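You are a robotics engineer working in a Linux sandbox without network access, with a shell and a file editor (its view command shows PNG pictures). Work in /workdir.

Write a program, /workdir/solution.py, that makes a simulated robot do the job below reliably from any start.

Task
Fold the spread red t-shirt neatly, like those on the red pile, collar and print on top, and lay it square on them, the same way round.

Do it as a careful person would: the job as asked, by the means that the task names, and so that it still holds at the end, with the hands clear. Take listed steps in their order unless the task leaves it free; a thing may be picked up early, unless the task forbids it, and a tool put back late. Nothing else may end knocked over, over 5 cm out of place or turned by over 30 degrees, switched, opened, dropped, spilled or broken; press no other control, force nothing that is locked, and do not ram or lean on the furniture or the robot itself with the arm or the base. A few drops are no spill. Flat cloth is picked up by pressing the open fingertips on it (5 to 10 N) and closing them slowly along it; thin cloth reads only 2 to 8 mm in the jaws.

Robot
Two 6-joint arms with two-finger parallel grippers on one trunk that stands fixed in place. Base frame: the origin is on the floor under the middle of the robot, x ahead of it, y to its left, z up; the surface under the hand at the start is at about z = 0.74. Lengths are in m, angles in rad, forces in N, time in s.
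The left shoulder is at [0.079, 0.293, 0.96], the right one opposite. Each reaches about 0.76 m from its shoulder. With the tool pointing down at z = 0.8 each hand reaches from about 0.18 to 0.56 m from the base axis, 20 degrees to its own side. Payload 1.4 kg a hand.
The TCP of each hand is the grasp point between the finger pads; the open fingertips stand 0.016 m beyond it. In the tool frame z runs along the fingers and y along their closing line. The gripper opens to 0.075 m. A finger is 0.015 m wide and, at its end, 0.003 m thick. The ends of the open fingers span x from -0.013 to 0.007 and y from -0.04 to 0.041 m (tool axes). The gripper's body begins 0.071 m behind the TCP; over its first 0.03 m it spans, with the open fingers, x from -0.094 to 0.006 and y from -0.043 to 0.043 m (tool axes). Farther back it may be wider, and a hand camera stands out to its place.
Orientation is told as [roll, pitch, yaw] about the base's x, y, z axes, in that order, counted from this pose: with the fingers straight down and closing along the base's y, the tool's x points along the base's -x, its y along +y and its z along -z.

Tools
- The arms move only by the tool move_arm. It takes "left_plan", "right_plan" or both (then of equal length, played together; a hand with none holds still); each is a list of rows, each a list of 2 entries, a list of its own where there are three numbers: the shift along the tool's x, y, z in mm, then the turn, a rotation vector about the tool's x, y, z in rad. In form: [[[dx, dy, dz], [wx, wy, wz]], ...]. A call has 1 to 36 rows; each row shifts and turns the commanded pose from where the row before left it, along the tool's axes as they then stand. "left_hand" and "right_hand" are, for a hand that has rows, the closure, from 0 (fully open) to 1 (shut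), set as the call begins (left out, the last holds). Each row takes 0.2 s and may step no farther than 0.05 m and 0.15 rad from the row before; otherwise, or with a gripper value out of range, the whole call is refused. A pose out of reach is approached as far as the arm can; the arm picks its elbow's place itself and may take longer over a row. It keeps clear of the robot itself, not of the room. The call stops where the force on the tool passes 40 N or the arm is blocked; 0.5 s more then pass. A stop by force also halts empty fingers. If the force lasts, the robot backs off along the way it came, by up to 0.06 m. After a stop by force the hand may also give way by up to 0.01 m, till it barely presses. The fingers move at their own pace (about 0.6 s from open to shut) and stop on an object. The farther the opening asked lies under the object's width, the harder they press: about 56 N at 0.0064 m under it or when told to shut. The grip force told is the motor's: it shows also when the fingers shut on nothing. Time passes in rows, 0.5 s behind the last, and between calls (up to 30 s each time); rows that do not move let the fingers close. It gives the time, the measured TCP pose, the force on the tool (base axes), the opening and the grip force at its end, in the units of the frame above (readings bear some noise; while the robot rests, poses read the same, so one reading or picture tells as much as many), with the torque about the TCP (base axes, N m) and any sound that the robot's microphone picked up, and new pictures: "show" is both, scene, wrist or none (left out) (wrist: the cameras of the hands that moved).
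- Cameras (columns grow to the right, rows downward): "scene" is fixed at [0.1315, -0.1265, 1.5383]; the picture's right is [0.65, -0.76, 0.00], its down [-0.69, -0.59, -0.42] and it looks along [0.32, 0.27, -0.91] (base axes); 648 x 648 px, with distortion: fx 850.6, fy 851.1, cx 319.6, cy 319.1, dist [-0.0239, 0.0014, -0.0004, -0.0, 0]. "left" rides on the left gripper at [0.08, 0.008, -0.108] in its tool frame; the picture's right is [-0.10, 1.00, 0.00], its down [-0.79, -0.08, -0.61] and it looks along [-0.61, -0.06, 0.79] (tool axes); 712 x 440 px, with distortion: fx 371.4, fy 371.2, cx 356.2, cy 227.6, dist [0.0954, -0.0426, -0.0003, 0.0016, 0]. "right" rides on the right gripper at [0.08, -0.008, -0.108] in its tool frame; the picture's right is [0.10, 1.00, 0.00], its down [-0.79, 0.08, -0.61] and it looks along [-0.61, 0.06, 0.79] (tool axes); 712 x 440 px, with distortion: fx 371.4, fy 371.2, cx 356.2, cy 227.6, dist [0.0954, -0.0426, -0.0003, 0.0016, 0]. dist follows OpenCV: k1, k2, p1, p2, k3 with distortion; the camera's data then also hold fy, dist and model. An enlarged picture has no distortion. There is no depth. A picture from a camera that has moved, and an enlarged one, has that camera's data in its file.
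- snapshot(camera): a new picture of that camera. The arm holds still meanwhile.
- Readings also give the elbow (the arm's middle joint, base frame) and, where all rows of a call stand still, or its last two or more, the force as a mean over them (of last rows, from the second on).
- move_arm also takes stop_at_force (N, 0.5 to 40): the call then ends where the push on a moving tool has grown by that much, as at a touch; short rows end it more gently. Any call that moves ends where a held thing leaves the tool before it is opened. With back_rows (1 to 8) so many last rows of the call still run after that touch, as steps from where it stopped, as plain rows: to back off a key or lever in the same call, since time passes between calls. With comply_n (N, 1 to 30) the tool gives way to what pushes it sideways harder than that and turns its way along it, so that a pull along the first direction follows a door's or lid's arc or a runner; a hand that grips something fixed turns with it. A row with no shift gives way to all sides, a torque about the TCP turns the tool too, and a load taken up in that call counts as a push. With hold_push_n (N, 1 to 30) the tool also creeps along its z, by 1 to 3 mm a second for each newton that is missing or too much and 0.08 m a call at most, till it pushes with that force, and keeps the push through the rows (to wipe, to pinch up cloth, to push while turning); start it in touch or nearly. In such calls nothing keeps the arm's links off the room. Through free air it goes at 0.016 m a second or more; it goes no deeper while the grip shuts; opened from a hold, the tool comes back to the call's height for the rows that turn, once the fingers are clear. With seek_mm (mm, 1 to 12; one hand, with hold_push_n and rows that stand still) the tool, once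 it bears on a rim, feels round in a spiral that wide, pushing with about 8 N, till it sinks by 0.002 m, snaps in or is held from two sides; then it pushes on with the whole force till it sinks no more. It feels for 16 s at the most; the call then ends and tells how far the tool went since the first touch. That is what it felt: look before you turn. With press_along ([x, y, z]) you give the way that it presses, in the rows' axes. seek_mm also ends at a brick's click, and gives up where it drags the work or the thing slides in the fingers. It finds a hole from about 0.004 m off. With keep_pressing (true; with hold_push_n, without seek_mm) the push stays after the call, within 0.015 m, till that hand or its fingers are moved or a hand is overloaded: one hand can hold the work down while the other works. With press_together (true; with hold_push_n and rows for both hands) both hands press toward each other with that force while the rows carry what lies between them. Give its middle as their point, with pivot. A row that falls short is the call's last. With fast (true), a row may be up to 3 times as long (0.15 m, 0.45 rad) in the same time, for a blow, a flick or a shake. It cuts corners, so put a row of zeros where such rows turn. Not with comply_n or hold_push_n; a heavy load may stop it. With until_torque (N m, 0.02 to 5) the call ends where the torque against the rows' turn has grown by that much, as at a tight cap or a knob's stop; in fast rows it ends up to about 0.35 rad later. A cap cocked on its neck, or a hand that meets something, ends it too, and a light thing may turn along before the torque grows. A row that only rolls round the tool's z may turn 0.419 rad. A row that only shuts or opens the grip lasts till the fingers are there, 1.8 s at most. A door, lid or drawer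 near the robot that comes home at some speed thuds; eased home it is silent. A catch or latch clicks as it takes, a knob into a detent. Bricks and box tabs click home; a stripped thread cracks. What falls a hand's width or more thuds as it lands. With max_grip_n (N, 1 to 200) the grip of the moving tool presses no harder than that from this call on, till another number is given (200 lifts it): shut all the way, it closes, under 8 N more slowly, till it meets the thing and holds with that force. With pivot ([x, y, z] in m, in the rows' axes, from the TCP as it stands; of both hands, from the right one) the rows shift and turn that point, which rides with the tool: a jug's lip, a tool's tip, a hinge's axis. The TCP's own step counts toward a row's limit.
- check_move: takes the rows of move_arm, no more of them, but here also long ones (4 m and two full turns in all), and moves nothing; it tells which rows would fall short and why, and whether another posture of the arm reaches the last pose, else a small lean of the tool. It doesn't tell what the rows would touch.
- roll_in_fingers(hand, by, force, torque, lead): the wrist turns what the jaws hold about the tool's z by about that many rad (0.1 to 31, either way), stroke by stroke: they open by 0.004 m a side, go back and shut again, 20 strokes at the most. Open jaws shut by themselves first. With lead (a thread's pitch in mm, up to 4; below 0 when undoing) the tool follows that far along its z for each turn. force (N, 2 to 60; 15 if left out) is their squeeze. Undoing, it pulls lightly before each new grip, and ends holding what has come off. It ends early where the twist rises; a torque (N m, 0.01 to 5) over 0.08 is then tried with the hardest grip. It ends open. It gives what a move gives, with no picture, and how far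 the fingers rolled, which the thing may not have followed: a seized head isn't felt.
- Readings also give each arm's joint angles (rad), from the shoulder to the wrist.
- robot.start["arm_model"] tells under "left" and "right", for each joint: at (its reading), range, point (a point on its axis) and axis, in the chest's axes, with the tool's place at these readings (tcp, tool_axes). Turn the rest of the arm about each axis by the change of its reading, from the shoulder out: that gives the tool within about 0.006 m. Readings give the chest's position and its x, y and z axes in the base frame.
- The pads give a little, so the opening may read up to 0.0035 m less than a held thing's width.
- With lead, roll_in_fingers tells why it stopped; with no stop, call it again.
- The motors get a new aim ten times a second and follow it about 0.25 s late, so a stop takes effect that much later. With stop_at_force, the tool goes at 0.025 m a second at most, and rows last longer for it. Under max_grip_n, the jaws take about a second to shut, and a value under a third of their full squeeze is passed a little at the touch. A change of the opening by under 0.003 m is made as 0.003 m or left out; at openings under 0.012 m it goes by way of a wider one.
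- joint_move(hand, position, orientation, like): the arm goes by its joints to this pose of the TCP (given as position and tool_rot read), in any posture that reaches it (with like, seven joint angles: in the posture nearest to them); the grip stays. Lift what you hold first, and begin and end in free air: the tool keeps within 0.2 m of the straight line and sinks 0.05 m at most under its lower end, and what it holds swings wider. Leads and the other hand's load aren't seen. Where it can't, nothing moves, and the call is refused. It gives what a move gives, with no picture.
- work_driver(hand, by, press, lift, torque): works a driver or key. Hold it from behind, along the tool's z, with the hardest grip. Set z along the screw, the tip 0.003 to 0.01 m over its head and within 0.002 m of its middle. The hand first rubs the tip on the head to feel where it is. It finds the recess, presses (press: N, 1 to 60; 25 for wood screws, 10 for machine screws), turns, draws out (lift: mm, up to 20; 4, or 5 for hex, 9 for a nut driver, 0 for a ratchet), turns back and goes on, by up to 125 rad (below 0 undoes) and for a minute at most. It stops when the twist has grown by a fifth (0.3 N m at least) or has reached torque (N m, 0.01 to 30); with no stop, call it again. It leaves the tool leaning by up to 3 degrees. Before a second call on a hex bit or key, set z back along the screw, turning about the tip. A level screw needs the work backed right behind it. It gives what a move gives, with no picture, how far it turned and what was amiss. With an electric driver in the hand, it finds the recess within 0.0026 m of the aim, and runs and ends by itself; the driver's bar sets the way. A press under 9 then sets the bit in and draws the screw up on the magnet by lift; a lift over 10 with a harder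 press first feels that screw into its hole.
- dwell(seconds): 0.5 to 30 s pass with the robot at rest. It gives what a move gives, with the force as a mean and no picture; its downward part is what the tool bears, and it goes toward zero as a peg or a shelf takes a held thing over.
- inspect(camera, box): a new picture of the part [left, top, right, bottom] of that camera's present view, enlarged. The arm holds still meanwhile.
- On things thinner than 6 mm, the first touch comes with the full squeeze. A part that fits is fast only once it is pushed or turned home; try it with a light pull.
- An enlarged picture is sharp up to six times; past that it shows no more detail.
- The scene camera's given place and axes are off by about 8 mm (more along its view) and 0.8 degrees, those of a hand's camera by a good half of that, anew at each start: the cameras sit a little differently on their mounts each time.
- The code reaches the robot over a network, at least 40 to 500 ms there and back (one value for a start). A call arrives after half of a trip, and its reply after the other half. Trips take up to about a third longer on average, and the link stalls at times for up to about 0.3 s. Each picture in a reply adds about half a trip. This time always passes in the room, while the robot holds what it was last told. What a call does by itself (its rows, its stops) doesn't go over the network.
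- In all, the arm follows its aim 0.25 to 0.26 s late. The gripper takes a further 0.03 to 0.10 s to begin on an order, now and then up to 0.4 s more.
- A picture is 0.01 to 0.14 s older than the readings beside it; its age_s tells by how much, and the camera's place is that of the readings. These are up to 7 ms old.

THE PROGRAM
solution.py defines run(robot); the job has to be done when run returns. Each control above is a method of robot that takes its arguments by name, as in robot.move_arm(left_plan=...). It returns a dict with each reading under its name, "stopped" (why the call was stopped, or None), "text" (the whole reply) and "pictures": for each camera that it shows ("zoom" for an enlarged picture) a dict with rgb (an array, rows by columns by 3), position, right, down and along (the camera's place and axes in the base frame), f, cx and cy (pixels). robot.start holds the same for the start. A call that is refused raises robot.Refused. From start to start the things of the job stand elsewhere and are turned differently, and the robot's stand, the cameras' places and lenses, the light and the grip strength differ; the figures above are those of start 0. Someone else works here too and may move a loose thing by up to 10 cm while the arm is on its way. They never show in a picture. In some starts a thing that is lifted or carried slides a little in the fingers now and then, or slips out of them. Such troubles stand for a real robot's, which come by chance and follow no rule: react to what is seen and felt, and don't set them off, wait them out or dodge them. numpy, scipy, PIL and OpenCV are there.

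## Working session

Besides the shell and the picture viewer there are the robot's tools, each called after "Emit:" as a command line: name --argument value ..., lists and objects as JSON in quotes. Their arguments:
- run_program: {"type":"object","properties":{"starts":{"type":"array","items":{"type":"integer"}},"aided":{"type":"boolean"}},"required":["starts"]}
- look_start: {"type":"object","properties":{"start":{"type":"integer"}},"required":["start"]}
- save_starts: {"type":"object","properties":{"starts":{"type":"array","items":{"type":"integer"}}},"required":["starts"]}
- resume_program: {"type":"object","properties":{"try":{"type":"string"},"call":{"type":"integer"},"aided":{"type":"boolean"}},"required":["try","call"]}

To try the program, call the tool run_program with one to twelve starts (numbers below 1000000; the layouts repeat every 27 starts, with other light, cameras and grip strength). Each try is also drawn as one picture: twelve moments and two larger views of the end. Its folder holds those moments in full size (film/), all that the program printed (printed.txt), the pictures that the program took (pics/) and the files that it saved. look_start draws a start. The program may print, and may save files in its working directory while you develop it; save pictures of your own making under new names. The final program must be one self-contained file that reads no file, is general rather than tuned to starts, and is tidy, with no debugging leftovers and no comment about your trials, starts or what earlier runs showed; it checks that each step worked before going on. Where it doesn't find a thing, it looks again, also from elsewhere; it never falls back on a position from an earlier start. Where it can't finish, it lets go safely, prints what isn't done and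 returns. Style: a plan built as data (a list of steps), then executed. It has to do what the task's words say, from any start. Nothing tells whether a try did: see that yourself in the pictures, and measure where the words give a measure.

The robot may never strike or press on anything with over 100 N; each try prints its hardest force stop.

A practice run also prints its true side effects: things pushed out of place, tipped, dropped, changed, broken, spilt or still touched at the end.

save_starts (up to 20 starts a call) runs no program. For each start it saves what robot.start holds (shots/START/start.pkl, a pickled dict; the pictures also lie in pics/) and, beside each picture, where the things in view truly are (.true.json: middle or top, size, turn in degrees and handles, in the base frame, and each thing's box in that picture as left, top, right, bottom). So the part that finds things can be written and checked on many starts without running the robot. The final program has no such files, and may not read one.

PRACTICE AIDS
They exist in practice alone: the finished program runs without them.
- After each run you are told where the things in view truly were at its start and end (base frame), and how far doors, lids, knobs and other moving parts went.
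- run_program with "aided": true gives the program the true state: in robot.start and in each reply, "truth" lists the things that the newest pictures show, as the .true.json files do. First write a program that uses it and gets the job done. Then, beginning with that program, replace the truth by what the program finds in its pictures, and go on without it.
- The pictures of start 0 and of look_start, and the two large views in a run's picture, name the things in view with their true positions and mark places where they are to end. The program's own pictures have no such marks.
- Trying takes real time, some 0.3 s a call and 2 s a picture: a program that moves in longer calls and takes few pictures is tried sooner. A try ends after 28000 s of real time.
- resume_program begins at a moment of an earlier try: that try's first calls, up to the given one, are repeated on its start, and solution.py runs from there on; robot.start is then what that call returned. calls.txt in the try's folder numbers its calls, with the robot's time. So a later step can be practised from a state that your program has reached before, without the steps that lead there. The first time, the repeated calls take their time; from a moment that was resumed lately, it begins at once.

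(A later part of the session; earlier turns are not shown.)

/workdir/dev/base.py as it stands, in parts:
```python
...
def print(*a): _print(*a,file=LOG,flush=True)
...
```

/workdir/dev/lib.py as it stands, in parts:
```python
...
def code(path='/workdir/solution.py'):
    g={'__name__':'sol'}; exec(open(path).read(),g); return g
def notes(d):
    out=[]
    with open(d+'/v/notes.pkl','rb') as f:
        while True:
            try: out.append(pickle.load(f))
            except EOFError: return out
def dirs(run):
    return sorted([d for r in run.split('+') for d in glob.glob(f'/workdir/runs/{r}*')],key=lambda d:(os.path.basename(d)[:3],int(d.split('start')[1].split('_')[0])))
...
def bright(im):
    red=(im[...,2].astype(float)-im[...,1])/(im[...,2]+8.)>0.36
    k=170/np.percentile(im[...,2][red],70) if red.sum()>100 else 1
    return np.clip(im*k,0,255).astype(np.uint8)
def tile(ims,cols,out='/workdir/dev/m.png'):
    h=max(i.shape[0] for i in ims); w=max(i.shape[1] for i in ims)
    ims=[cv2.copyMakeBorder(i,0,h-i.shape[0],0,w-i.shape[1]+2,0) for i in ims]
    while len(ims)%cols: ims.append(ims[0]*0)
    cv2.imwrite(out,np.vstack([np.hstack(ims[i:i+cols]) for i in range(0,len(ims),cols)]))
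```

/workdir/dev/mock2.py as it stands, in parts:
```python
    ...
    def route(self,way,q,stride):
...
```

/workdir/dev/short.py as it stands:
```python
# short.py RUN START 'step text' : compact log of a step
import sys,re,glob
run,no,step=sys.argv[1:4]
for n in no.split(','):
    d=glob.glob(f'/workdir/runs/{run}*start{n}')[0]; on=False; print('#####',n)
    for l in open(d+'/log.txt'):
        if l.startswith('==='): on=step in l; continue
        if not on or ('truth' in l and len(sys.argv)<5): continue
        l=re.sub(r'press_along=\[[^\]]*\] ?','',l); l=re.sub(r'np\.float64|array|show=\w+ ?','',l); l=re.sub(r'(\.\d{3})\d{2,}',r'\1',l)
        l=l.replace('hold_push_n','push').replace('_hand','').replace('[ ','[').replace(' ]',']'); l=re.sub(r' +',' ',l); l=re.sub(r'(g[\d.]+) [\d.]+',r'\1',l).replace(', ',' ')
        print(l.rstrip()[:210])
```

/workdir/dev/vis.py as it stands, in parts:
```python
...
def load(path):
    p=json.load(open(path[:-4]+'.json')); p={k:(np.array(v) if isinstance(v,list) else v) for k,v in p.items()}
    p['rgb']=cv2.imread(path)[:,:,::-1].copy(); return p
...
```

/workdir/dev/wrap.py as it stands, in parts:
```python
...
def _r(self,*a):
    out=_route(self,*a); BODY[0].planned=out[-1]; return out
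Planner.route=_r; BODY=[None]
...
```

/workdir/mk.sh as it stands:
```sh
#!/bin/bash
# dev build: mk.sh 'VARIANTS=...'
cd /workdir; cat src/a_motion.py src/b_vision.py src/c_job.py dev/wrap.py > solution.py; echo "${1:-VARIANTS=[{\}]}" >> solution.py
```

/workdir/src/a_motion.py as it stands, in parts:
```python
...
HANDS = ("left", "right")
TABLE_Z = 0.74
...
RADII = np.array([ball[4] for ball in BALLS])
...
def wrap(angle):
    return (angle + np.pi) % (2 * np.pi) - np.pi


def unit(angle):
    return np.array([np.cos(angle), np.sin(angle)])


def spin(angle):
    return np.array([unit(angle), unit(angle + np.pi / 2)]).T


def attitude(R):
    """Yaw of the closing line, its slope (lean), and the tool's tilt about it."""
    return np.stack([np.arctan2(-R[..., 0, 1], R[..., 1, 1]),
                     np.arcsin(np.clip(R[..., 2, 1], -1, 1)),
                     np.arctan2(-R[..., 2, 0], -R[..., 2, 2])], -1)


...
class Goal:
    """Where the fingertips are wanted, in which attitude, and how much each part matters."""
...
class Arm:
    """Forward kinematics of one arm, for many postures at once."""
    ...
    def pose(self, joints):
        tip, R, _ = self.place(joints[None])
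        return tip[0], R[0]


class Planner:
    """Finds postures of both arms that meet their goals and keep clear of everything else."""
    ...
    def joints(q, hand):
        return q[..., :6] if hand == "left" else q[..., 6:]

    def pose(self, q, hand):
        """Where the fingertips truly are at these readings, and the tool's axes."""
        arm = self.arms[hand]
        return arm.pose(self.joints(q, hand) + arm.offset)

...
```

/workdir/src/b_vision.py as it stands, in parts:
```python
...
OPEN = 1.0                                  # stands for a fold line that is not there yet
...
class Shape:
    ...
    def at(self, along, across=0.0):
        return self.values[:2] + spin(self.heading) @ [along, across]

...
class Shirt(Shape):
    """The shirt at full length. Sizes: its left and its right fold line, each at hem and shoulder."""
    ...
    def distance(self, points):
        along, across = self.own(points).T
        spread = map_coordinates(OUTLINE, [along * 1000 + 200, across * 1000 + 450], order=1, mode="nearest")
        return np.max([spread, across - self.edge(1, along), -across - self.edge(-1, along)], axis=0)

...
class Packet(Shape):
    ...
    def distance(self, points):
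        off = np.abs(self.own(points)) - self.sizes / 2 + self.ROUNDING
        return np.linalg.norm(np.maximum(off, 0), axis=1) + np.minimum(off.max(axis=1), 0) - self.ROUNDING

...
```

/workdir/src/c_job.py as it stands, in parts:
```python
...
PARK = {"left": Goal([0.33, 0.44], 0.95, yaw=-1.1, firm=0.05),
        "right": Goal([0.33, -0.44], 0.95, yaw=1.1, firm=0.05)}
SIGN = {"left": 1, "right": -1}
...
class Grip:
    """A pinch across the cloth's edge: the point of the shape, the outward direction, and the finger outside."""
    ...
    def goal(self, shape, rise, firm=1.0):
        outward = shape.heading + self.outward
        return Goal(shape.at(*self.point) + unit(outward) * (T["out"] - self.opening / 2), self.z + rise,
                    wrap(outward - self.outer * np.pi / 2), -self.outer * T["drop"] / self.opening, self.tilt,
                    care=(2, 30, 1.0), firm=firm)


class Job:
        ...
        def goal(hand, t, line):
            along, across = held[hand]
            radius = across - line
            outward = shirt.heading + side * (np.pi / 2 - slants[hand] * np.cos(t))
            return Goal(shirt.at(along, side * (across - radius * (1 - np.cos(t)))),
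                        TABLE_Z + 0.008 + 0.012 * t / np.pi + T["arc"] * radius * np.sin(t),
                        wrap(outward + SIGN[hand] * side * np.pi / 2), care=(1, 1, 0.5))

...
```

View /workdir/dev/m1.png

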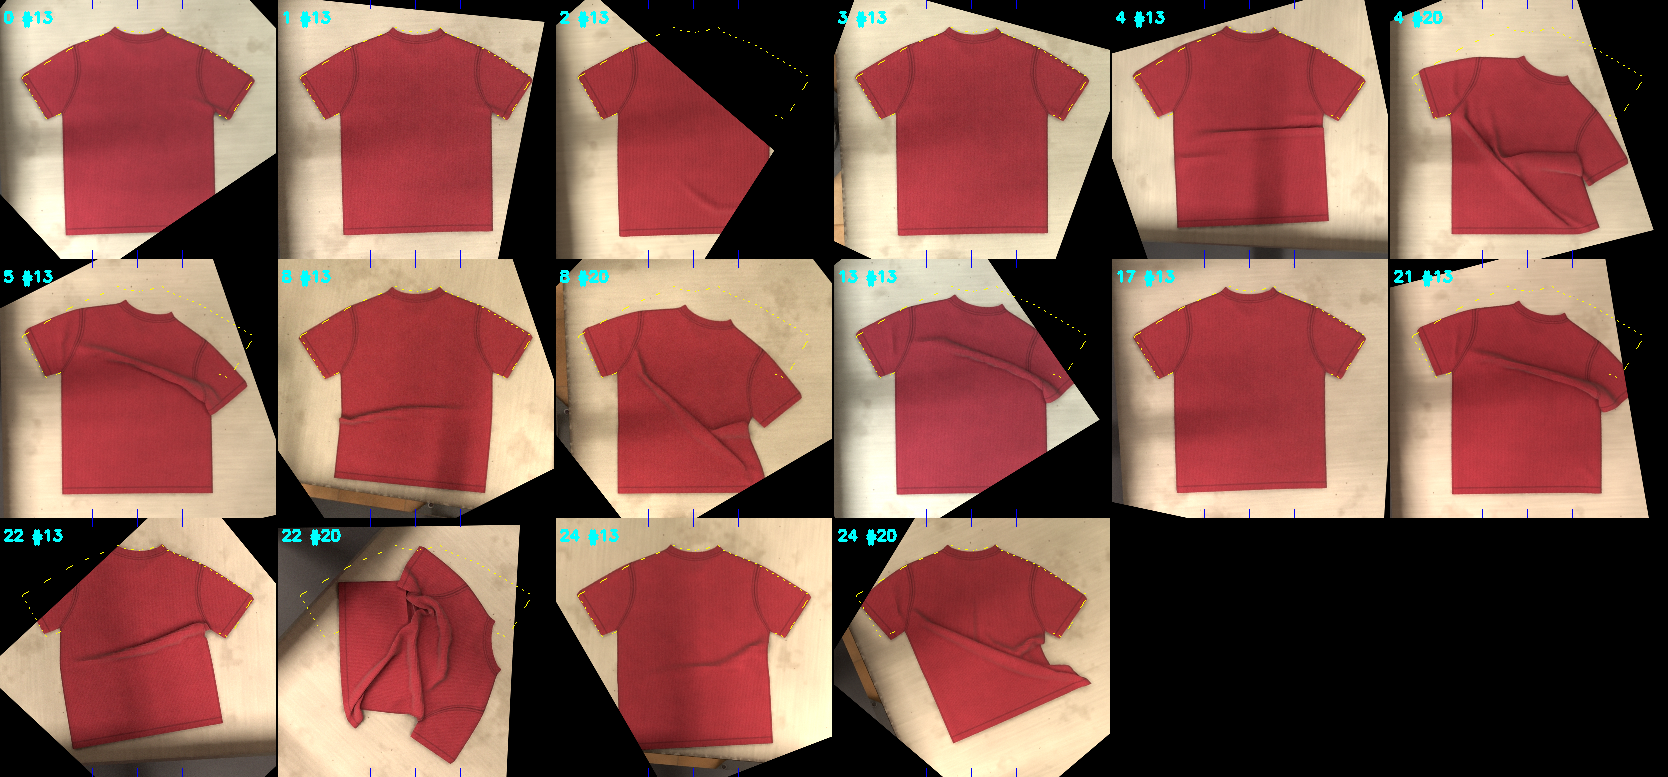

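View /workdir/dev/m.png

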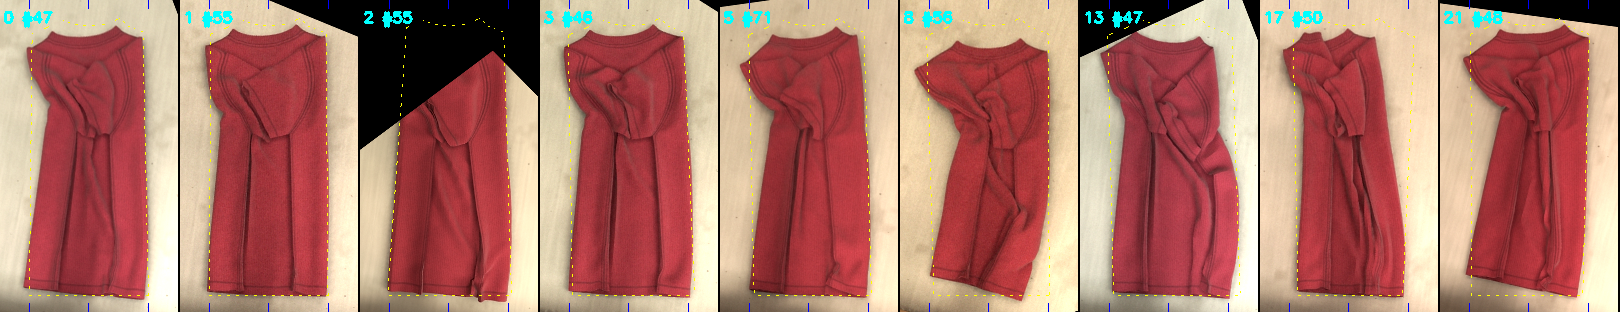

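```bash
cd /workdir && cat > dev/t_x.py <<'EOF'
import sys,pickle,numpy as np,itertools
sys.path.insert(0,'dev'); from lib import code
g=code(); globals().update({k:g[k] for k in 'Goal Planner Shirt Grip PARK HANDS SIGN wrap attitude unit T OPEN TABLE_Z Arm RADII'.split()})
st=pickle.load(open('shots/0/start.pkl','rb')); P=Planner(st)
q0=np.concatenate([np.array(st[h+'_joint angles'])[Arm.JOINTS] for h in HANDS]); q0=P.route([PARK],q0,0.05)[-1]
def test(x,y,hd,ah,slant):
    sh=Shirt([x,y,hd]+[OPEN]*4,(0.742,)); side=1
    cuff=np.array([0.375,0.278])+0.02*np.array([-0.86,-0.51])
    G={'left':Grip(cuff,np.pi/2-slant,1,0.035),'right':Grip((ah,0.182),np.pi/2,1,0.035)}
    q=P.route([{h:G[h].goal(sh,r,f) for h in G} for r,f in((0.09,.1),(0.0,1))],q0,0.1)[-1]
    out=''
    for h in HANDS:
        tip,R=P.pose(q,h); go=G[h].goal(sh,0); out+=f" {h[0]}: e{np.linalg.norm(tip-go.tip)*1000:.0f} a{wrap(attitude(R)-go.angles).round(2)} el{P.joints(q,h)[2]:.2f}"
    held={'left':(cuff[0]-0.006,cuff[1]-0.014),'right':(ah,0.163)}; sl={'left':slant,'right':0}
    for t in np.linspace(0,np.pi,5)[1:]:
        goals={}
        for h,(a,c) in held.items():
            r=c-0.118; goals[h]=Goal(sh.at(a,c-r*(1-np.cos(t))),TABLE_Z+0.008+0.012*t/np.pi+0.75*r*np.sin(t),wrap(hd-sl[h]*np.cos(t)),care=(1,1,0.5))
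        q=P.route([goals],q,0.06)[-1]
    out+=' | end'
    for h in HANDS:
        tip,R=P.pose(q,h); go=goals[h]; out+=f" {h[0]}: e{np.linalg.norm(tip-go.tip)*1000:.0f} a{wrap(attitude(R)-go.angles).round(2)} el{P.joints(q,h)[2]:.2f}"
    print(x,y,hd,ah,slant,out)
for x,y,hd in [(0.23,0,0),(0.21,0,0),(0.19,0,0),(0.21,0.05,0),(0.21,-0.05,0),(0.21,-0.05,0.2),(0.25,-0.05,0.2),(0.21,0.05,-0.2),(0.25,0,0)]:
    for ah in (0.022,0.06): test(x,y,hd,ah,-0.53)
test(0.21,0,0,0.04,0)
EOF
OMP_NUM_THREADS=1 python3 dev/t_x.py; python3 - <<'EOF'
import json,numpy as np
for n in range(27):
    T=json.load(open(f'/workdir/shots/{n}/pics/000_scene.true.json'))['things']+json.load(open(f'/workdir/shots/{n}/pics/000_right.true.json'))['things']
    t=[t for t in T if 'small' in t['name']][0]; c=np.array(t['own_corners']); hm=(c[0]+c[1])/2; u=np.array(t['neck'])-hm
    p=[t['centre'][:2] for t in T if 'folded' in t['name']]
    print(n,hm[:2].round(3),round(np.arctan2(u[1],u[0]),2),p[:1],end=' || ')
EOF
```

```text
0 [0.233 0.088] -0.13 [[0.333, -0.411]] || 1 [0.212 0.009] 0.19 [[0.332, -0.411]] || 2 [ 0.231 -0.004] 0.06 [[0.332, -0.461]] || 3 [0.208 0.084] 0.04 [[0.382, -0.411]] || 4 [0.243 0.178] -0.36 [[0.332, -0.411]] || 5 [ 0.2  -0.05] 0.16 [[0.332, -0.511]] || 6 [ 0.223 -0.026] 0.11 [[0.332, -0.461]] || 7 [ 0.196 -0.038] 0.13 [[0.332, -0.461]] || 8 [0.253 0.186] -0.14 [[0.382, -0.361]] || 9 [0.256 0.03 ] -0.02 [[0.382, -0.411]] || 10 [0.219 0.009] 0.11 [[0.332, -0.461]] || 11 [0.194 0.103] -0.14 [[0.332, -0.411]] || 12 [ 0.236 -0.088] 0.21 [[0.332, -0.511]] || 13 [0.172 0.042] 0.01 [[0.332, -0.461]] || 14 [0.21  0.027] -0.07 [[0.332, -0.461]] || 15 [0.233 0.044] -0.02 [[0.332, -0.461]] || 16 [0.19  0.021] 0.05 [[0.332, -0.461]] || 17 [0.232 0.124] 0.05 [[0.332, -0.361]] || 18 [ 0.24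  -0.011] 0.16 [[0.332, -0.461]] || 19 [0.206 0.053] -0.15 [[0.332, -0.461]] || 20 [0.232 0.064] 0.09 [[0.382, -0.411]] || 21 [ 0.205 -0.021] 0.03 [[0.332, -0.461]] || 22 [ 0.207 -0.019] -0.23 [[0.332, -0.561]] || 23 [0.226 0.048] -0.05 [[0.332, -0.461]] || 24 [ 0.27  -0.141] 0.08 [[0.382, -0.561]] || 25 [ 0.228 -0.083] 0.03 [] || 26 [0.204 0.101] -0.03 [[0.332, -0.411]] || Traceback (most recent call last):
  File "/workdir/dev/t_x.py", line 5, in <module>
    q0=np.concatenate([np.array(st[h+'_joint angles'])[Arm.JOINTS] for h in HANDS]); q0=P.route([PARK],q0,0.05)[-1]
                                                                                        ~~~~~~~^^^^^^^^^^^^^^^^
  File "<string>", line 938, in _r
AttributeError: 'NoneType' object has no attribute 'planned' and no __dict__ for setting new attributes
```

```bash
cd /workdir && sed -i 's/out=_route(self,\*a); BODY\[0\].planned=out\[-1\]; return out/out=_route(self,*a)\n    if BODY[0]: BODY[0].planned=out[-1]\n    return out/' dev/wrap.py && ./mk.sh && OMP_NUM_THREADS=1 python3 dev/t_x.py
```

```text
0.23 0 0 0.022 -0.53  l: e0 a[-0.   -0.    0.26] el0.95 r: e0 a[-0.47  0.01 -0.18] el0.62 | end l: e0 a[-0.04 -0.16  0.6 ] el0.97 r: e0 a[-0.12  0.22 -0.2 ] el1.64
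0.23 0 0 0.06 -0.53  l: e0 a[-0.03 -0.    0.44] el1.31 r: e0 a[0.68 0.   0.22] el0.69 | end l: e0 a[-0.04 -0.17  0.6 ] el0.96 r: e0 a[-0.07  0.25  0.02] el1.68
0.21 0 0 0.022 -0.53  l: e0 a[ 0.   -0.    0.17] el0.97 r: e0 a[-0.42  0.   -0.32] el0.67 | end l: e0 a[-0.03 -0.14  0.53] el0.98 r: e0 a[-0.12  0.18 -0.27] el1.60
0.21 0 0 0.06 -0.53  l: e0 a[ 0.   -0.    0.17] el0.97 r: e0 a[-0.58  0.01 -0.19] el0.62 | end l: e0 a[-0.03 -0.17  0.53] el0.98 r: e0 a[-0.11  0.27 -0.11] el1.69
0.19 0 0 0.022 -0.53  l: e0 a[ 0.   -0.    0.09] el0.99 r: e0 a[-0.39  0.   -0.44] el0.72 | end l: e0 a[-0.01 -0.08  0.49] el1.06 r: e0 a[-0.09  0.14 -0.3 ] el1.59
0.19 0 0 0.06 -0.53  l: e0 a[ 0.   -0.    0.09] el0.99 r: e0 a[-0.46  0.01 -0.2 ] el0.62 | end l: e0 a[-0.02 -0.17  0.46] el0.98 r: e0 a[-0.13  0.24 -0.21] el1.67
0.21 0.05 0 0.022 -0.53  l: e0 a[-0.05 -0.    0.41] el1.43 r: e1 a[1.34 0.02 0.4 ] el1.07 | end l: e0 a[-0.01 -0.08  0.5 ] el1.14 r: e0 a[-0.1   0.19 -0.27] el1.35
0.21 0.05 0 0.06 -0.53  l: e0 a[-0.   -0.    0.25] el1.15 r: e0 a[1.02 0.   0.4 ] el0.87 | end l: e0 a[-0.02 -0.11  0.49] el1.12 r: e0 a[-0.09  0.28 -0.11] el1.46
0.21 -0.05 0 0.022 -0.53  l: e0 a[ 0.   -0.    0.19] el0.96 r: e0 a[-0.17  0.   -0.35] el0.82 | end l: e0 a[-0.05 -0.19  0.63] el0.96 r: e0 a[-0.14  0.19 -0.27] el1.83
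0.21 -0.05 0 0.06 -0.53  l: e0 a[ 0.   -0.    0.19] el0.96 r: e0 a[-0.13  0.   -0.12] el0.78 | end l: e0 a[-0.07 -0.32  0.6 ] el0.86 r: e0 a[-0.18  0.14 -0.09] el1.80
0.21 -0.05 0.2 0.022 -0.53  l: e0 a[-0.  0. -0.] el1.23 r: e0 a[-0.33  0.   -0.56] el0.76 | end l: e0 a[ 0.   -0.06  0.47] el0.98 r: e0 a[-0.05  0.05 -0.27] el1.58
0.21 -0.05 0.2 0.06 -0.53  l: e0 a[ 0.    0.   -0.09] el1.09 r: e0 a[-0.35  0.   -0.34] el0.70 | end l: e0 a[-0.02 -0.15  0.45] el0.98 r: e0 a[-0.05  0.15 -0.14] el1.63
0.25 -0.05 0.2 0.022 -0.53  l: e0 a[ 0.   -0.    0.06] el0.99 r: e0 a[-0.3   0.   -0.33] el0.71 | end l: e0 a[-0.03 -0.12  0.6 ] el0.97 r: e0 a[-0.03  0.12 -0.13] el1.63
0.25 -0.05 0.2 0.06 -0.53  l: e0 a[ 0.   -0.    0.06] el0.99 r: e0 a[-0.27  0.   -0.1 ] el0.62 | end l: e0 a[-0.03 -0.1   0.6 ] el0.97 r: e0 a[0.01 0.11 0.1 ] el1.69
0.21 0.05 -0.2 0.022 -0.53  l: e0 a[-0.06 -0.    0.55] el1.32 r: e0 a[1.27 0.   0.46] el1.14 | end l: e0 a[-0.02 -0.1   0.58] el1.03 r: e0 a[-0.16  0.31 -0.29] el1.68
0.21 0.05 -0.2 0.06 -0.53  l: e0 a[-0.08 -0.    0.66] el1.49 r: e0 a[0.86 0.   0.41] el0.77 | end l: e0 a[-0.03 -0.14  0.57] el0.99 r: e0 a[-0.14  0.36 -0.09] el1.74
0.25 0 0 0.022 -0.53  l: e0 a[-0.01 -0.    0.34] el0.94 r: e0 a[-0.59  0.01 -0.21] el0.62 | end l: e0 a[-0.05 -0.15  0.67] el0.96 r: e0 a[-0.1   0.24 -0.1 ] el1.66
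0.25 0 0 0.06 -0.53  l: e0 a[-0.06 -0.    0.54] el1.33 r: e0 a[0.42 0.   0.29] el0.69 | end l: e0 a[-0.03 -0.09  0.68] el0.98 r: e0 a[-0.01  0.24  0.19] el1.74
0.21 0 0 0.04 0  l: e0 a[ 0.   -0.    0.19] el0.98 r: e0 a[-0.46  0.01 -0.2 ] el0.62 | end l: e0 a[-0.03 -0.27  0.42] el0.96 r: e0 a[-0.14  0.24 -0.21] el1.67
```

```bash
cd /workdir && cat > dev/fem.py <<'EOF'
import sys,numpy as np,scipy.sparse as sp,scipy.sparse.linalg as sl
from scipy.ndimage import gaussian_filter
sys.path.insert(0,'/workdir/dev'); from lib import code,dirs,notes,no,shape
g=code(); Shirt,spin=g['Shirt'],g['spin']
H=0.02
class Sheet:
    def __init__(s,sizes=(1,1,1,1)):
        sh=Shirt([0,0,0,*sizes],(0,)); A,C=np.meshgrid(np.arange(0.01,0.5,H),np.arange(-0.29,0.3,H),indexing='ij')
        s.inside=sh.distance(np.c_[A.ravel(),C.ravel()]).reshape(A.shape)<0; s.cells=np.argwhere(s.inside)
        idx={}; s.el=np.array([[idx.setdefault((i+a,j+b),len(idx)) for a,b in((0,0),(1,0),(1,1),(0,1))] for i,j in s.cells])
        s.P=np.array(list(idx))*H+[0,-0.3]; n=len(idx); nu=0.2; s.D=np.array([[1,nu,0],[nu,1,0],[0,0,(1-nu)/2]])
        def B(x,y):
            dx=np.array([-(1-y),(1-y),(1+y),-(1+y)])/2/H; dy=np.array([-(1-x),-(1+x),(1+x),(1-x)])/2/H
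            b=np.zeros((3,8)); b[0,::2]=dx; b[1,1::2]=dy; b[2,::2]=dy; b[2,1::2]=dx; return b
        k=sum(B(x,y).T@s.D@B(x,y) for x in(-.577,.577) for y in(-.577,.577))*H*H/4; s.B=B(0,0)
        s.dof=np.stack([2*s.el,2*s.el+1],-1).reshape(-1,8); K=np.zeros((2*n,2*n))
        for d in s.dof: K[np.ix_(d,d)]+=k
        s.G=np.linalg.pinv(K,hermitian=True,rcond=1e-9); s.w=np.bincount(s.el.ravel())*H*H/4
    def comp(s,pins,v,w,tension=0.0,sig=1.5):
        # v: velocity of own origin (own axes), w: turn rate
        vel=v+w*s.P[:,::-1]*[-1,1]; f=-vel/(np.linalg.norm(vel,axis=1,keepdims=True)+1e-4*np.abs(vel).max())*s.w[:,None]
        k=[np.linalg.norm(s.P-p,axis=1).argmin() for p in pins]; a,b=s.P[k]; e=(b-a)/np.linalg.norm(b-a); nrm=np.array([-e[1],e[0]])
        F=f.sum(0); r=s.P-a; M=(r[:,0]*f[:,1]-r[:,1]*f[:,0]).sum(); fb=-M/np.linalg.norm(b-a)*nrm
        Fe=-F@e; fb=fb+e*(max(Fe,0)*0.75+min(Fe,0)*0.25+tension); f[k[1]]+=fb; f[k[0]]+=-F-fb
        S=(s.G@f.ravel())[s.dof]@s.B.T@s.D; m=gaussian_filter(s.inside*1.0,sig); out=[]
        for i in range(3):
            im=np.zeros(s.inside.shape); im[s.inside]=S[:,i]; out.append((gaussian_filter(im,sig)/np.maximum(m,1e-6))[s.inside])
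        lo=(out[0]+out[1])/2-np.hypot((out[0]-out[1])/2,out[2]); return -lo.min(),s.cells[lo.argmin()]*H+[0.01,-0.29]
    def path(s,pins,a,b,**k):
        res=[]
        for t in(0,0.5,1):
            hd=a[2]+t*(b[2]-a[2]); w=b[2]-a[2]; ma=np.array(a[:2])+0.255*g['unit'](a[2]); mb=np.array(b[:2])+0.255*g['unit'](b[2])
            res.append(s.comp(pins,(mb-ma)@spin(hd)-[0,0.255*w],w,**k))
        return res
if __name__=='__main__':
    S=Sheet(); np.set_printoptions(precision=2)
    for run,pins,bad in(('016',[(0.38,0.16),(0.05,-0.15)],()),('018',[(0.36,0.16),(0.04,-0.13)],(5,13,21,4,8,22,24))):
        for d in dirs(run):
            N=[n for n in notes(d) if n['what'] in('survey','look')]; a,b=N[0]['shapes'][0][1][:3],N[1]['shapes'][0][1][:3]
            p=pins if b[2]>1 else [(0.2,0.16),(0.2,-0.16)]
            if run=='016' and no(d) in(22,24): continue
            print(run,no(d),'BAD' if no(d) in bad else '   ',a,b,[[(round(c,2),w.tolist()) if i==1 else round(c,2) for i,(c,w) in enumerate((float(c),w.round(2)) for c,w in S.path(p,a,b,sig=sg))] for sg in(1.5,3)])
    print('draw closer',Sheet((0.107,0.107,1,1)).path([(0.41,0.06),(0.06,0.06)],(0.48,-0.2,1.53),(0.3,-0.165,1.57)))
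EOF
python3 dev/fem.py
```

```text
016 0     [ 0.23  0.09 -0.12] [ 0.49 -0.21  1.55] [[0.64, (0.58, [0.13, -0.17]), 0.52], [0.42, (0.38, [0.15, -0.17]), 0.34]]
016 1     [0.2  0.01 0.19] [ 0.49 -0.22  1.56] [[0.71, (0.6, [0.13, -0.17]), 0.49], [0.47, (0.4, [0.17, -0.17]), 0.33]]
016 2     [ 0.23 -0.    0.08] [ 0.49 -0.24  1.53] [[0.63, (0.62, [0.13, -0.17]), 0.59], [0.41, (0.4, [0.15, -0.17]), 0.38]]
016 3     [0.2  0.09 0.05] [ 0.48 -0.23  1.51] [[0.67, (0.47, [0.17, -0.17]), 0.32], [0.45, (0.32, [0.17, -0.17]), 0.21]]
016 4     [ 0.25  0.18 -0.36] [ 0.48 -0.22  1.52] [[0.65, (0.52, [0.13, -0.17]), 0.44], [0.42, (0.35, [0.17, -0.17]), 0.29]]
016 5     [ 0.2  -0.04  0.16] [ 0.5  -0.23  1.58] [[0.68, (0.72, [0.13, -0.17]), 0.66], [0.44, (0.47, [0.15, -0.17]), 0.44]]
016 8     [ 0.25  0.19 -0.14] [ 0.49 -0.16  1.53] [[0.57, (0.43, [0.15, -0.17]), 0.37], [0.38, (0.29, [0.17, -0.17]), 0.24]]
016 13     [ 0.17  0.04 -0.  ] [ 0.48 -0.24  1.52] [[0.75, (0.64, [0.13, -0.17]), 0.49], [0.49, (0.43, [0.17, -0.17]), 0.33]]
016 17     [0.23 0.13 0.05] [ 0.49 -0.17  1.54] [[0.6, (0.48, [0.15, -0.17]), 0.4], [0.4, (0.32, [0.17, -0.17]), 0.26]]
016 21     [ 0.2  -0.02  0.03] [ 0.48 -0.24  1.53] [[0.64, (0.7, [0.13, -0.17]), 0.68], [0.41, (0.45, [0.15, -0.17]), 0.44]]
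018 0     [ 0.23  0.09 -0.12] [ 0.49 -0.21  1.53] [[0.62, (0.59, [0.11, -0.17]), 0.55], [0.43, (0.41, [0.15, -0.17]), 0.38]]
018 1     [0.2  0.02 0.19] [ 0.48 -0.21  1.51] [[0.69, (0.63, [0.13, -0.17]), 0.54], [0.48, (0.45, [0.15, -0.17]), 0.38]]
018 2     [ 0.23 -0.    0.08] [ 0.48 -0.21  1.51] [[0.6, (0.63, [0.11, -0.17]), 0.65], [0.41, (0.44, [0.15, -0.17]), 0.45]]
018 3     [0.2  0.09 0.05] [ 0.48 -0.21  1.53] [[0.68, (0.55, [0.15, -0.17]), 0.43], [0.48, (0.39, [0.15, -0.17]), 0.3]]
018 4 BAD [ 0.24  0.18 -0.36] [0.19 0.06 0.05] [[0.47, (0.49, [0.15, 0.17]), 0.51], [0.23, (0.24, [0.13, 0.17]), 0.25]]
018 5 BAD [ 0.2  -0.04  0.16] [ 0.49 -0.21  1.55] [[0.64, (0.72, [0.11, -0.17]), 0.72], [0.44, (0.5, [0.15, -0.17]), 0.51]]
018 8 BAD [ 0.25  0.19 -0.14] [0.21 0.08 0.16] [[0.47, (0.5, [0.15, 0.17]), 0.52], [0.24, (0.25, [0.13, 0.17]), 0.27]]
018 13 BAD [ 0.17  0.04 -0.  ] [ 0.49 -0.21  1.52] [[0.72, (0.72, [0.11, -0.17]), 0.58], [0.5, (0.51, [0.15, -0.17]), 0.41]]
018 17     [0.23 0.13 0.05] [ 0.48 -0.17  1.51] [[0.59, (0.48, [0.15, -0.17]), 0.41], [0.42, (0.33, [0.15, -0.17]), 0.28]]
018 21 BAD [ 0.2  -0.02  0.03] [ 0.48 -0.2   1.54] [[0.59, (0.69, [0.11, -0.17]), 0.73], [0.4, (0.48, [0.13, -0.17]), 0.51]]
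018 22 BAD [ 0.2  -0.02 -0.23] [ 0.17  0.07 -0.06] [[0.34, (0.38, [0.23, -0.17]), 0.44], [0.2, (0.22, [0.23, -0.17]), 0.24]]
018 24 BAD [ 0.27 -0.14  0.08] [0.2  0.05 0.09] [[0.35, (0.35, [0.23, -0.17]), 0.35], [0.2, (0.2, [0.23, -0.17]), 0.2]]
draw closer [(np.float64(0.22067270850198306), array([0.19, 0.09])), (np.float64(0.21543200378778538), array([0.19, 0.09])), (np.float64(0.2101304198915469), array([0.19, 0.09]))]
```

```bash
cd /workdir && cat > dev/lim.py <<'EOF'
import sys,numpy as np
sys.path.insert(0,'/workdir/dev'); from lib import code,dirs,notes,no,shape
g=code(); Shirt,spin,unit=g['Shirt'],g['spin'],g['unit']
H=0.015
def cells(sizes):
    sh=Shirt([0,0,0,*sizes],(0,)); A,C=np.meshgrid(np.arange(H/2,0.5,H),np.arange(-0.3+H/2,0.3,H),indexing='ij'); P=np.c_[A.ravel(),C.ravel()]
    return P[sh.distance(P)<0]
def demand(P,v,w):
    """for each direction and offset: compression needed on that cut to move the part beyond it"""
    vel=v+w*P[:,::-1]*[-1,1]; f=vel/(np.linalg.norm(vel,axis=1,keepdims=True)+1e-9)*H*H; out=[]
    for ang in np.arange(24)*np.pi/12:
        n,t=unit(ang),unit(ang+np.pi/2); d,s=P@n,P@t
        for off in np.arange(d.min()+0.02,d.max()-0.02,0.02):
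            on=np.abs(d-off)<H*0.75; a,b=s[on].min()-H/2,s[on].max()+H/2; L=on.sum()*H/1.5; m=d>off
            fn,ft=f[m]@n,f[m]@t
            N=max(((s[m]-a)*fn-(d[m]-off)*ft).sum()/((s[on]-a).mean()*L),((b-s[m])*fn+(d[m]-off)*ft).sum()/((b-s[on]).mean()*L))
            out.append((n[0],n[1],off,N))
    return np.array(out)
def worst(D,pins):
    free=(np.array(pins)@D[:,:2].T).max(0)<D[:,2]+0.01
    return D[free,3].max() if free.any() else 0
def motion(a,b,t):
    hd=a[2]+t*(b[2]-a[2]); w=b[2]-a[2]; ma=np.array(a[:2])+0.255*unit(a[2]); mb=np.array(b[:2])+0.255*unit(b[2])
    return (mb-ma)@spin(hd)-[0,0.255*w],w
def path(P,pins,a,b): return np.round([worst(demand(P,*motion(a,b,t)),pins) for t in(0,.5,1)],2)
if __name__=='__main__':
    P=cells((1,1,1,1)); np.set_printoptions(precision=2)
    for run,pins,bad in(('016',[(0.38,0.16),(0.05,-0.15)],()),('018',[(0.36,0.16),(0.04,-0.13)],(5,13,21,4,8,22,24))):
        for d in dirs(run):
            N=[n for n in notes(d) if n['what'] in('survey','look')]; a,b=N[0]['shapes'][0][1][:3],N[1]['shapes'][0][1][:3]
            p=pins if b[2]>1 else [(0.2,0.16),(0.2,-0.16)]
            if run=='016' and no(d) in(22,24): continue
            print(run,no(d),'BAD' if no(d) in bad else '   ',path(P,p,a,b),end=' | ')
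    print('\ndraw closer',path(cells((0.107,0.107,1,1)),[(0.41,0.06),(0.06,0.06)],(0.48,-0.2,1.53),(0.3,-0.165,1.57)))
    S=cells((0.107,)*4)
    print('strip 018',path(S,[(0.31,0.07),(0.05,-0.06)],(0.3,-0.165,1.57),(0.24,0.01,0)))
    print('strip 016',path(S,[(0.44,0.0),(0.13,0.0)],(0.35,-0.21,1.57),(0.73,0.0,3.14)))
EOF
python3 dev/lim.py
```

```text
016 0     [0.12 0.12 0.11] | 016 1     [0.14 0.13 0.11] | 016 2     [0.12 0.12 0.12] | 016 3     [0.15 0.12 0.08] | 016 4     [0.13 0.12 0.09] | 016 5     [0.12 0.14 0.14] | 016 8     [0.13 0.1  0.08] | 016 13     [0.14 0.14 0.12] | 016 17     [0.13 0.11 0.09] | 016 21     [0.12 0.13 0.13] | 018 0     [0.13 0.13 0.12] | 018 1     [0.15 0.14 0.13] | 018 2     [0.12 0.13 0.14] | 018 3     [0.16 0.14 0.1 ] | 018 4 BAD [0.26 0.28 0.29] | 018 5 BAD [0.13 0.15 0.16] | 018 8 BAD [0.27 0.28 0.29] | 018 13 BAD [0.15 0.16 0.14] | 018 17     [0.14 0.12 0.09] | 018 21 BAD [0.12 0.14 0.16] | 018 22 BAD [0.24 0.22 0.21] | 018 24 BAD [0.22 0.21 0.21] | 
draw closer [0.05 0.05 0.05]
strip 018 [0.22 0.29 0.35]
strip 016 [0.15 0.18 0.2 ]
```

```bash
cd /workdir/dev && python3 stage.py 018 'hem up' look last 9 0.0016 -0.16,0.16,-0.15,0.15 && cp m.png m1.png && python3 stage.py 018 'round' look last 9 0.0016 -0.16,0.16,-0.15,0.15 && python3 - <<'EOF'
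import cv2,numpy as np
a,b=cv2.imread('m1.png'),cv2.imread('m.png'); cv2.imwrite('m.png',np.vstack([a,b]))
EOF
cd ..; python3 dev/short.py 018 0 'within reach' t; python3 dev/short.py 018 0 'lay the' ; python3 dev/short.py 018 0 'pile back'
```

```text
##### 0
#66 [195.2] n=8 right=0.0 r [0.252 -0.374 0.959] a[0.04 -0.07 -0.21] F[5 -1 2] g0.0751
 * pile 0.5894 shirt [0.34 0.142 2.842 0.232 0.211] pile [0.327 -0.409 0. 0.244 0.215]
 truth in own frame: own [[0.109 -0.029] [0.102 0.067] [0.003 -0.032] [0.016 0.035]] neck [0.106 -0.002] top 0.784 corners [[-0.12 0.111] [-0.122 -0.095] [0.092 -0.106] [0.1 0.104]]
 truth pile [([0.333 -0.411 0.771] -89.0) ([0.33 -0.407 0.75] -91.0)]
#67 [199.4] n=14 right=0.0 r [0.326 -0.564 0.841] a[-1.57 0. 0. ] F[-1 1 1] g0.0751
 * behind shirt [0.34 0.142 2.842 0.232 0.211]
 truth in own frame: own [[0.109 -0.029] [0.102 0.067] [0.003 -0.032] [0.016 0.035]] neck [0.106 -0.002] top 0.784 corners [[-0.12 0.111] [-0.122 -0.095] [0.092 -0.106] [0.1 0.104]]
#68 [201.4] n=4 r [0.326 -0.561 0.749] a[-1.57 -0. -0. ] F[0 -1 1] g0.0751
#69 [206.9] n=22 r [0.393 -0.263 0.752] a[-1.58 0.03 0.05] F[-4 -4 5] g0.0751
 * pushed shirt [0.34 0.142 2.842 0.232 0.211]
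 truth in own frame: own [[0.109 -0.029] [0.102 0.067] [0.003 -0.032] [0.016 0.035]] neck [0.106 -0.002] top 0.784 corners [[-0.12 0.111] [-0.122 -0.095] [0.092 -0.106] [0.1 0.104]]
#70 [209.0] n=5 r [0.385 -0.273 0.897] a[-1.57 -0.01 -0.03] F[0 1 -2] g0.0751
#71 [212.4] n=12 right=0.0 r [0.323 -0.099 0.96] a[-0.09 0.19 -0.21] F[2 0 0] g0.0751
 * pile 0.6155 shirt [0.34 0.142 2.842 0.232 0.211] pile [0.372 -0.151 0. 0.244 0.215]
 truth in own frame: own [[0.109 -0.029] [0.102 0.067] [0.003 -0.032] [0.016 0.035]] neck [0.106 -0.002] top 0.784 corners [[-0.12 0.111] [-0.122 -0.095] [0.092 -0.106] [0.1 0.104]]
 truth pile [([0.378 -0.147 0.771] -92.0) ([0.373 -0.163 0.75] -96.0)]
##### 0
#72 [217.3] n=17 left=0.4 right=0.4 l [0.468 0.193 0.77] a[-1.87 -0.04 0.45] F[0 -1 1] g0.0449 | r [0.415 0.032 0.773] a[1.27 0.05 0.46] F[0 1 2] g0.0449
 * hover {'right': (0.0 ([0. -0.])) 'left': (0.0 ([0. 0.]))} shirt [0.34 0.142 2.842 0.232 0.211]
#73 [218.9] n=1 l [0.468 0.191 0.762] a[-1.87 -0.04 0.45] F[-3 2 3] g0.0449 | r [0.413 0.03 0.76] a[1.27 0.05 0.44] F[-3 -1 2] g0.0449
#74 [221.9] n=10 push=6 l [0.466 0.191 0.744] a[-1.87 -0.05 0.45] F[0 0 6] g0.0449 | r [0.415 0.033 0.742] a[1.27 0.05 0.46] F[-2 -2 6] g0.0452
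#75 [223.7] n=4 push=6 l [0.466 0.191 0.743] a[-1.87 -0.05 0.45] F[-1 0 8] g0.0449 | r [0.416 0.034 0.742] a[1.28 0.05 0.47] F[-2 -1 7] g0.0452
#76 [230.2] n=4 push=6 left=1.0 right=1.0 l [0.463 0.192 0.743] a[-1.86 -0.06 0.46] F[-2 0 9] g0.0068 | r [0.419 0.038 0.742] a[1.28 0.05 0.48] F[-3 -3 8] g0.0058
 * pinched 0.9171 {'left': ([-0.094 -0.084]) 'right': ([-0.099 0.076])} shirt [0.348 0.14 2.834 0.232 0.211]
#77 [234.3] n=12 l [0.481 0.186 0.987] a[-1.87 0.48 0.45] F[5 0 2] g0.0065 | r [0.435 0.032 0.977] a[1.27 -0.48 0.45] F[0 -1 -3] g0.0054
 * hanging shirt [0.348 0.14 2.834 0.232 0.211]
#78 [238.7] n=13 l [0.523 -0.068 0.952] a[-1.58 0.51 0.45] F[4 -3 1] g0.0065 | r [0.519 -0.23 0.959] a[1.55 -0.49 0.46] F[4 0 2] g0.0054
 * beyond shirt [0.348 0.14 2.834 0.232 0.211]
#79 [244.0] n=18 l [0.283 -0.07 0.803] a[-1.56 0.52 0.46] F[2 -2 1] g0.0065 | r [0.285 -0.228 0.799] a[1.57 -0.47 0.45] F[1 -2 1] g0.0054
#80 [245.8] n=1 l [0.278 -0.07 0.801] a[-1.57 0.51 0.45] F[2 0 1] g0.0065 | r [0.282 -0.228 0.801] a[1.57 -0.47 0.45] F[3 0 -1] g0.0054
#81 [247.0] n=1 l [0.278 -0.07 0.801] a[-1.57 0.51 0.45] F[2 -2 -1] g0.0065 | r [0.279 -0.228 0.801] a[1.57 -0.46 0.45] F[3 -1 -1] g0.0054
 * draped shirt [0.372 -0.151 0. 0.232 0.211]
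#82 [249.1] n=4 left=0.53 right=0.53 l [0.255 -0.069 0.798] a[-1.61 0.41 0.47] F[1 -3 -2] g0.0354 | r [0.257 -0.228 0.8 ] a[1.59 -0.39 0.44] F[-3 1 -1] g0.0347
#83 [250.7] n=3 l [0.249 -0.07 0.885] a[-1.61 0.41 0.47] F[2 -3 -2] g0.0354 | r [0.25 -0.229 0.889] a[1.6 -0.39 0.44] F[0 0 -3] g0.0347
#84 [254.1] n=12 l [0.331 0.441 0.95] a[-1.1 0. -0.01] F[-4 -2 -2] g0.0354 | r [0.33 -0.439 0.947] a[1.11 0. -0.01] F[-3 2 -1] g0.0347
 * laid shirt [0.372 -0.151 0. 0.232 0.211]
##### 0
#85 [258.3] n=12 right=0.0 r [0.371 0. 0.838] a[1.57 -0. -0.11] F[-5 -6 0] g0.0745
 * behind shirt [0.372 -0.151 0. 0.232 0.211]
#86 [260.3] n=4 r [0.371 0.002 0.75] a[1.58 0. -0.19] F[-3 -4 1] g0.0745
#87 [265.6] n=21 r [0.34 -0.28 0.753] a[1.58 -0.04 -0.22] F[2 5 3] g0.0745
 * pushed shirt [0.372 -0.151 0. 0.232 0.211]
#88 [267.8] n=5 r [0.323 -0.265 0.896] a[1.57 0.02 -0.27] F[2 1 -1] g0.0745
```

View /workdir/dev/m.png

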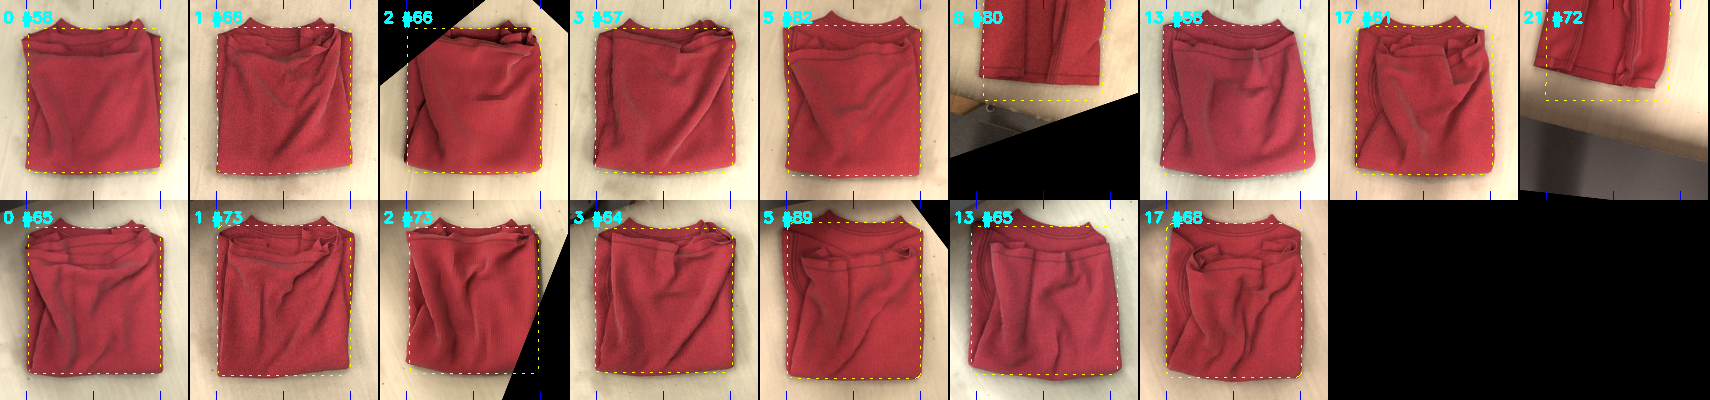

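```bash
cd /workdir && for n in 0 1 3 5; do grep "truth end" runs/018_start$n/log.txt | cut -c1-230; done; cd dev; python3 - <<'EOF'
from lib import *
ims=[]
d=dirs('018')[3]; print(d)
for nt in notes(d):
    if nt['what']=='hover':
        for c in('left','right'): ims.append(cv2.resize(bright(cv2.imread(f"{d}/v/{nt['n']:03d}_{c}.png")),None,fx=.55,fy=.55))
for nt in notes(d):
    if nt['what'] in('behind','pushed'): ims.append(cv2.resize(bright(cv2.imread(f"{d}/v/{nt['n']:03d}_right.png")),None,fx=.55,fy=.55))
tile(ims,4)
EOF
```

```text
    truth end {'name': 'small red t-shirt', 'centre': [0.369, -0.415, 0.794], 'corners': [[0.279, -0.532, 0.794], [0.502, -0.501, 0.776], [0.462, -0.281, 0.785], [0.248, -0.331, 0.797]], 'top_z': 0.815, 'own_corners': [[0.472, -0.
    truth end {'name': 'small red t-shirt', 'centre': [0.325, -0.383, 0.791], 'corners': [[0.428, -0.505, 0.787], [0.442, -0.275, 0.771], [0.233, -0.267, 0.793], [0.204, -0.468, 0.793]], 'top_z': 0.813, 'own_corners': [[0.438, -0.
    truth end {'name': 'small red t-shirt', 'centre': [0.382, -0.402, 0.793], 'corners': [[0.482, -0.526, 0.785], [0.507, -0.287, 0.787], [0.286, -0.282, 0.794], [0.259, -0.49, 0.794]], 'top_z': 0.814, 'own_corners': [[0.511, -0.3
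    truth end {'name': 'small red t-shirt', 'centre': [0.323, -0.513, 0.792], 'corners': [[0.435, -0.639, 0.757], [0.456, -0.41, 0.785], [0.213, -0.402, 0.803], [0.206, -0.6, 0.789]], 'top_z': 0.815, 'own_corners': [[0.398, -0.447
/workdir/runs/018_start3
```

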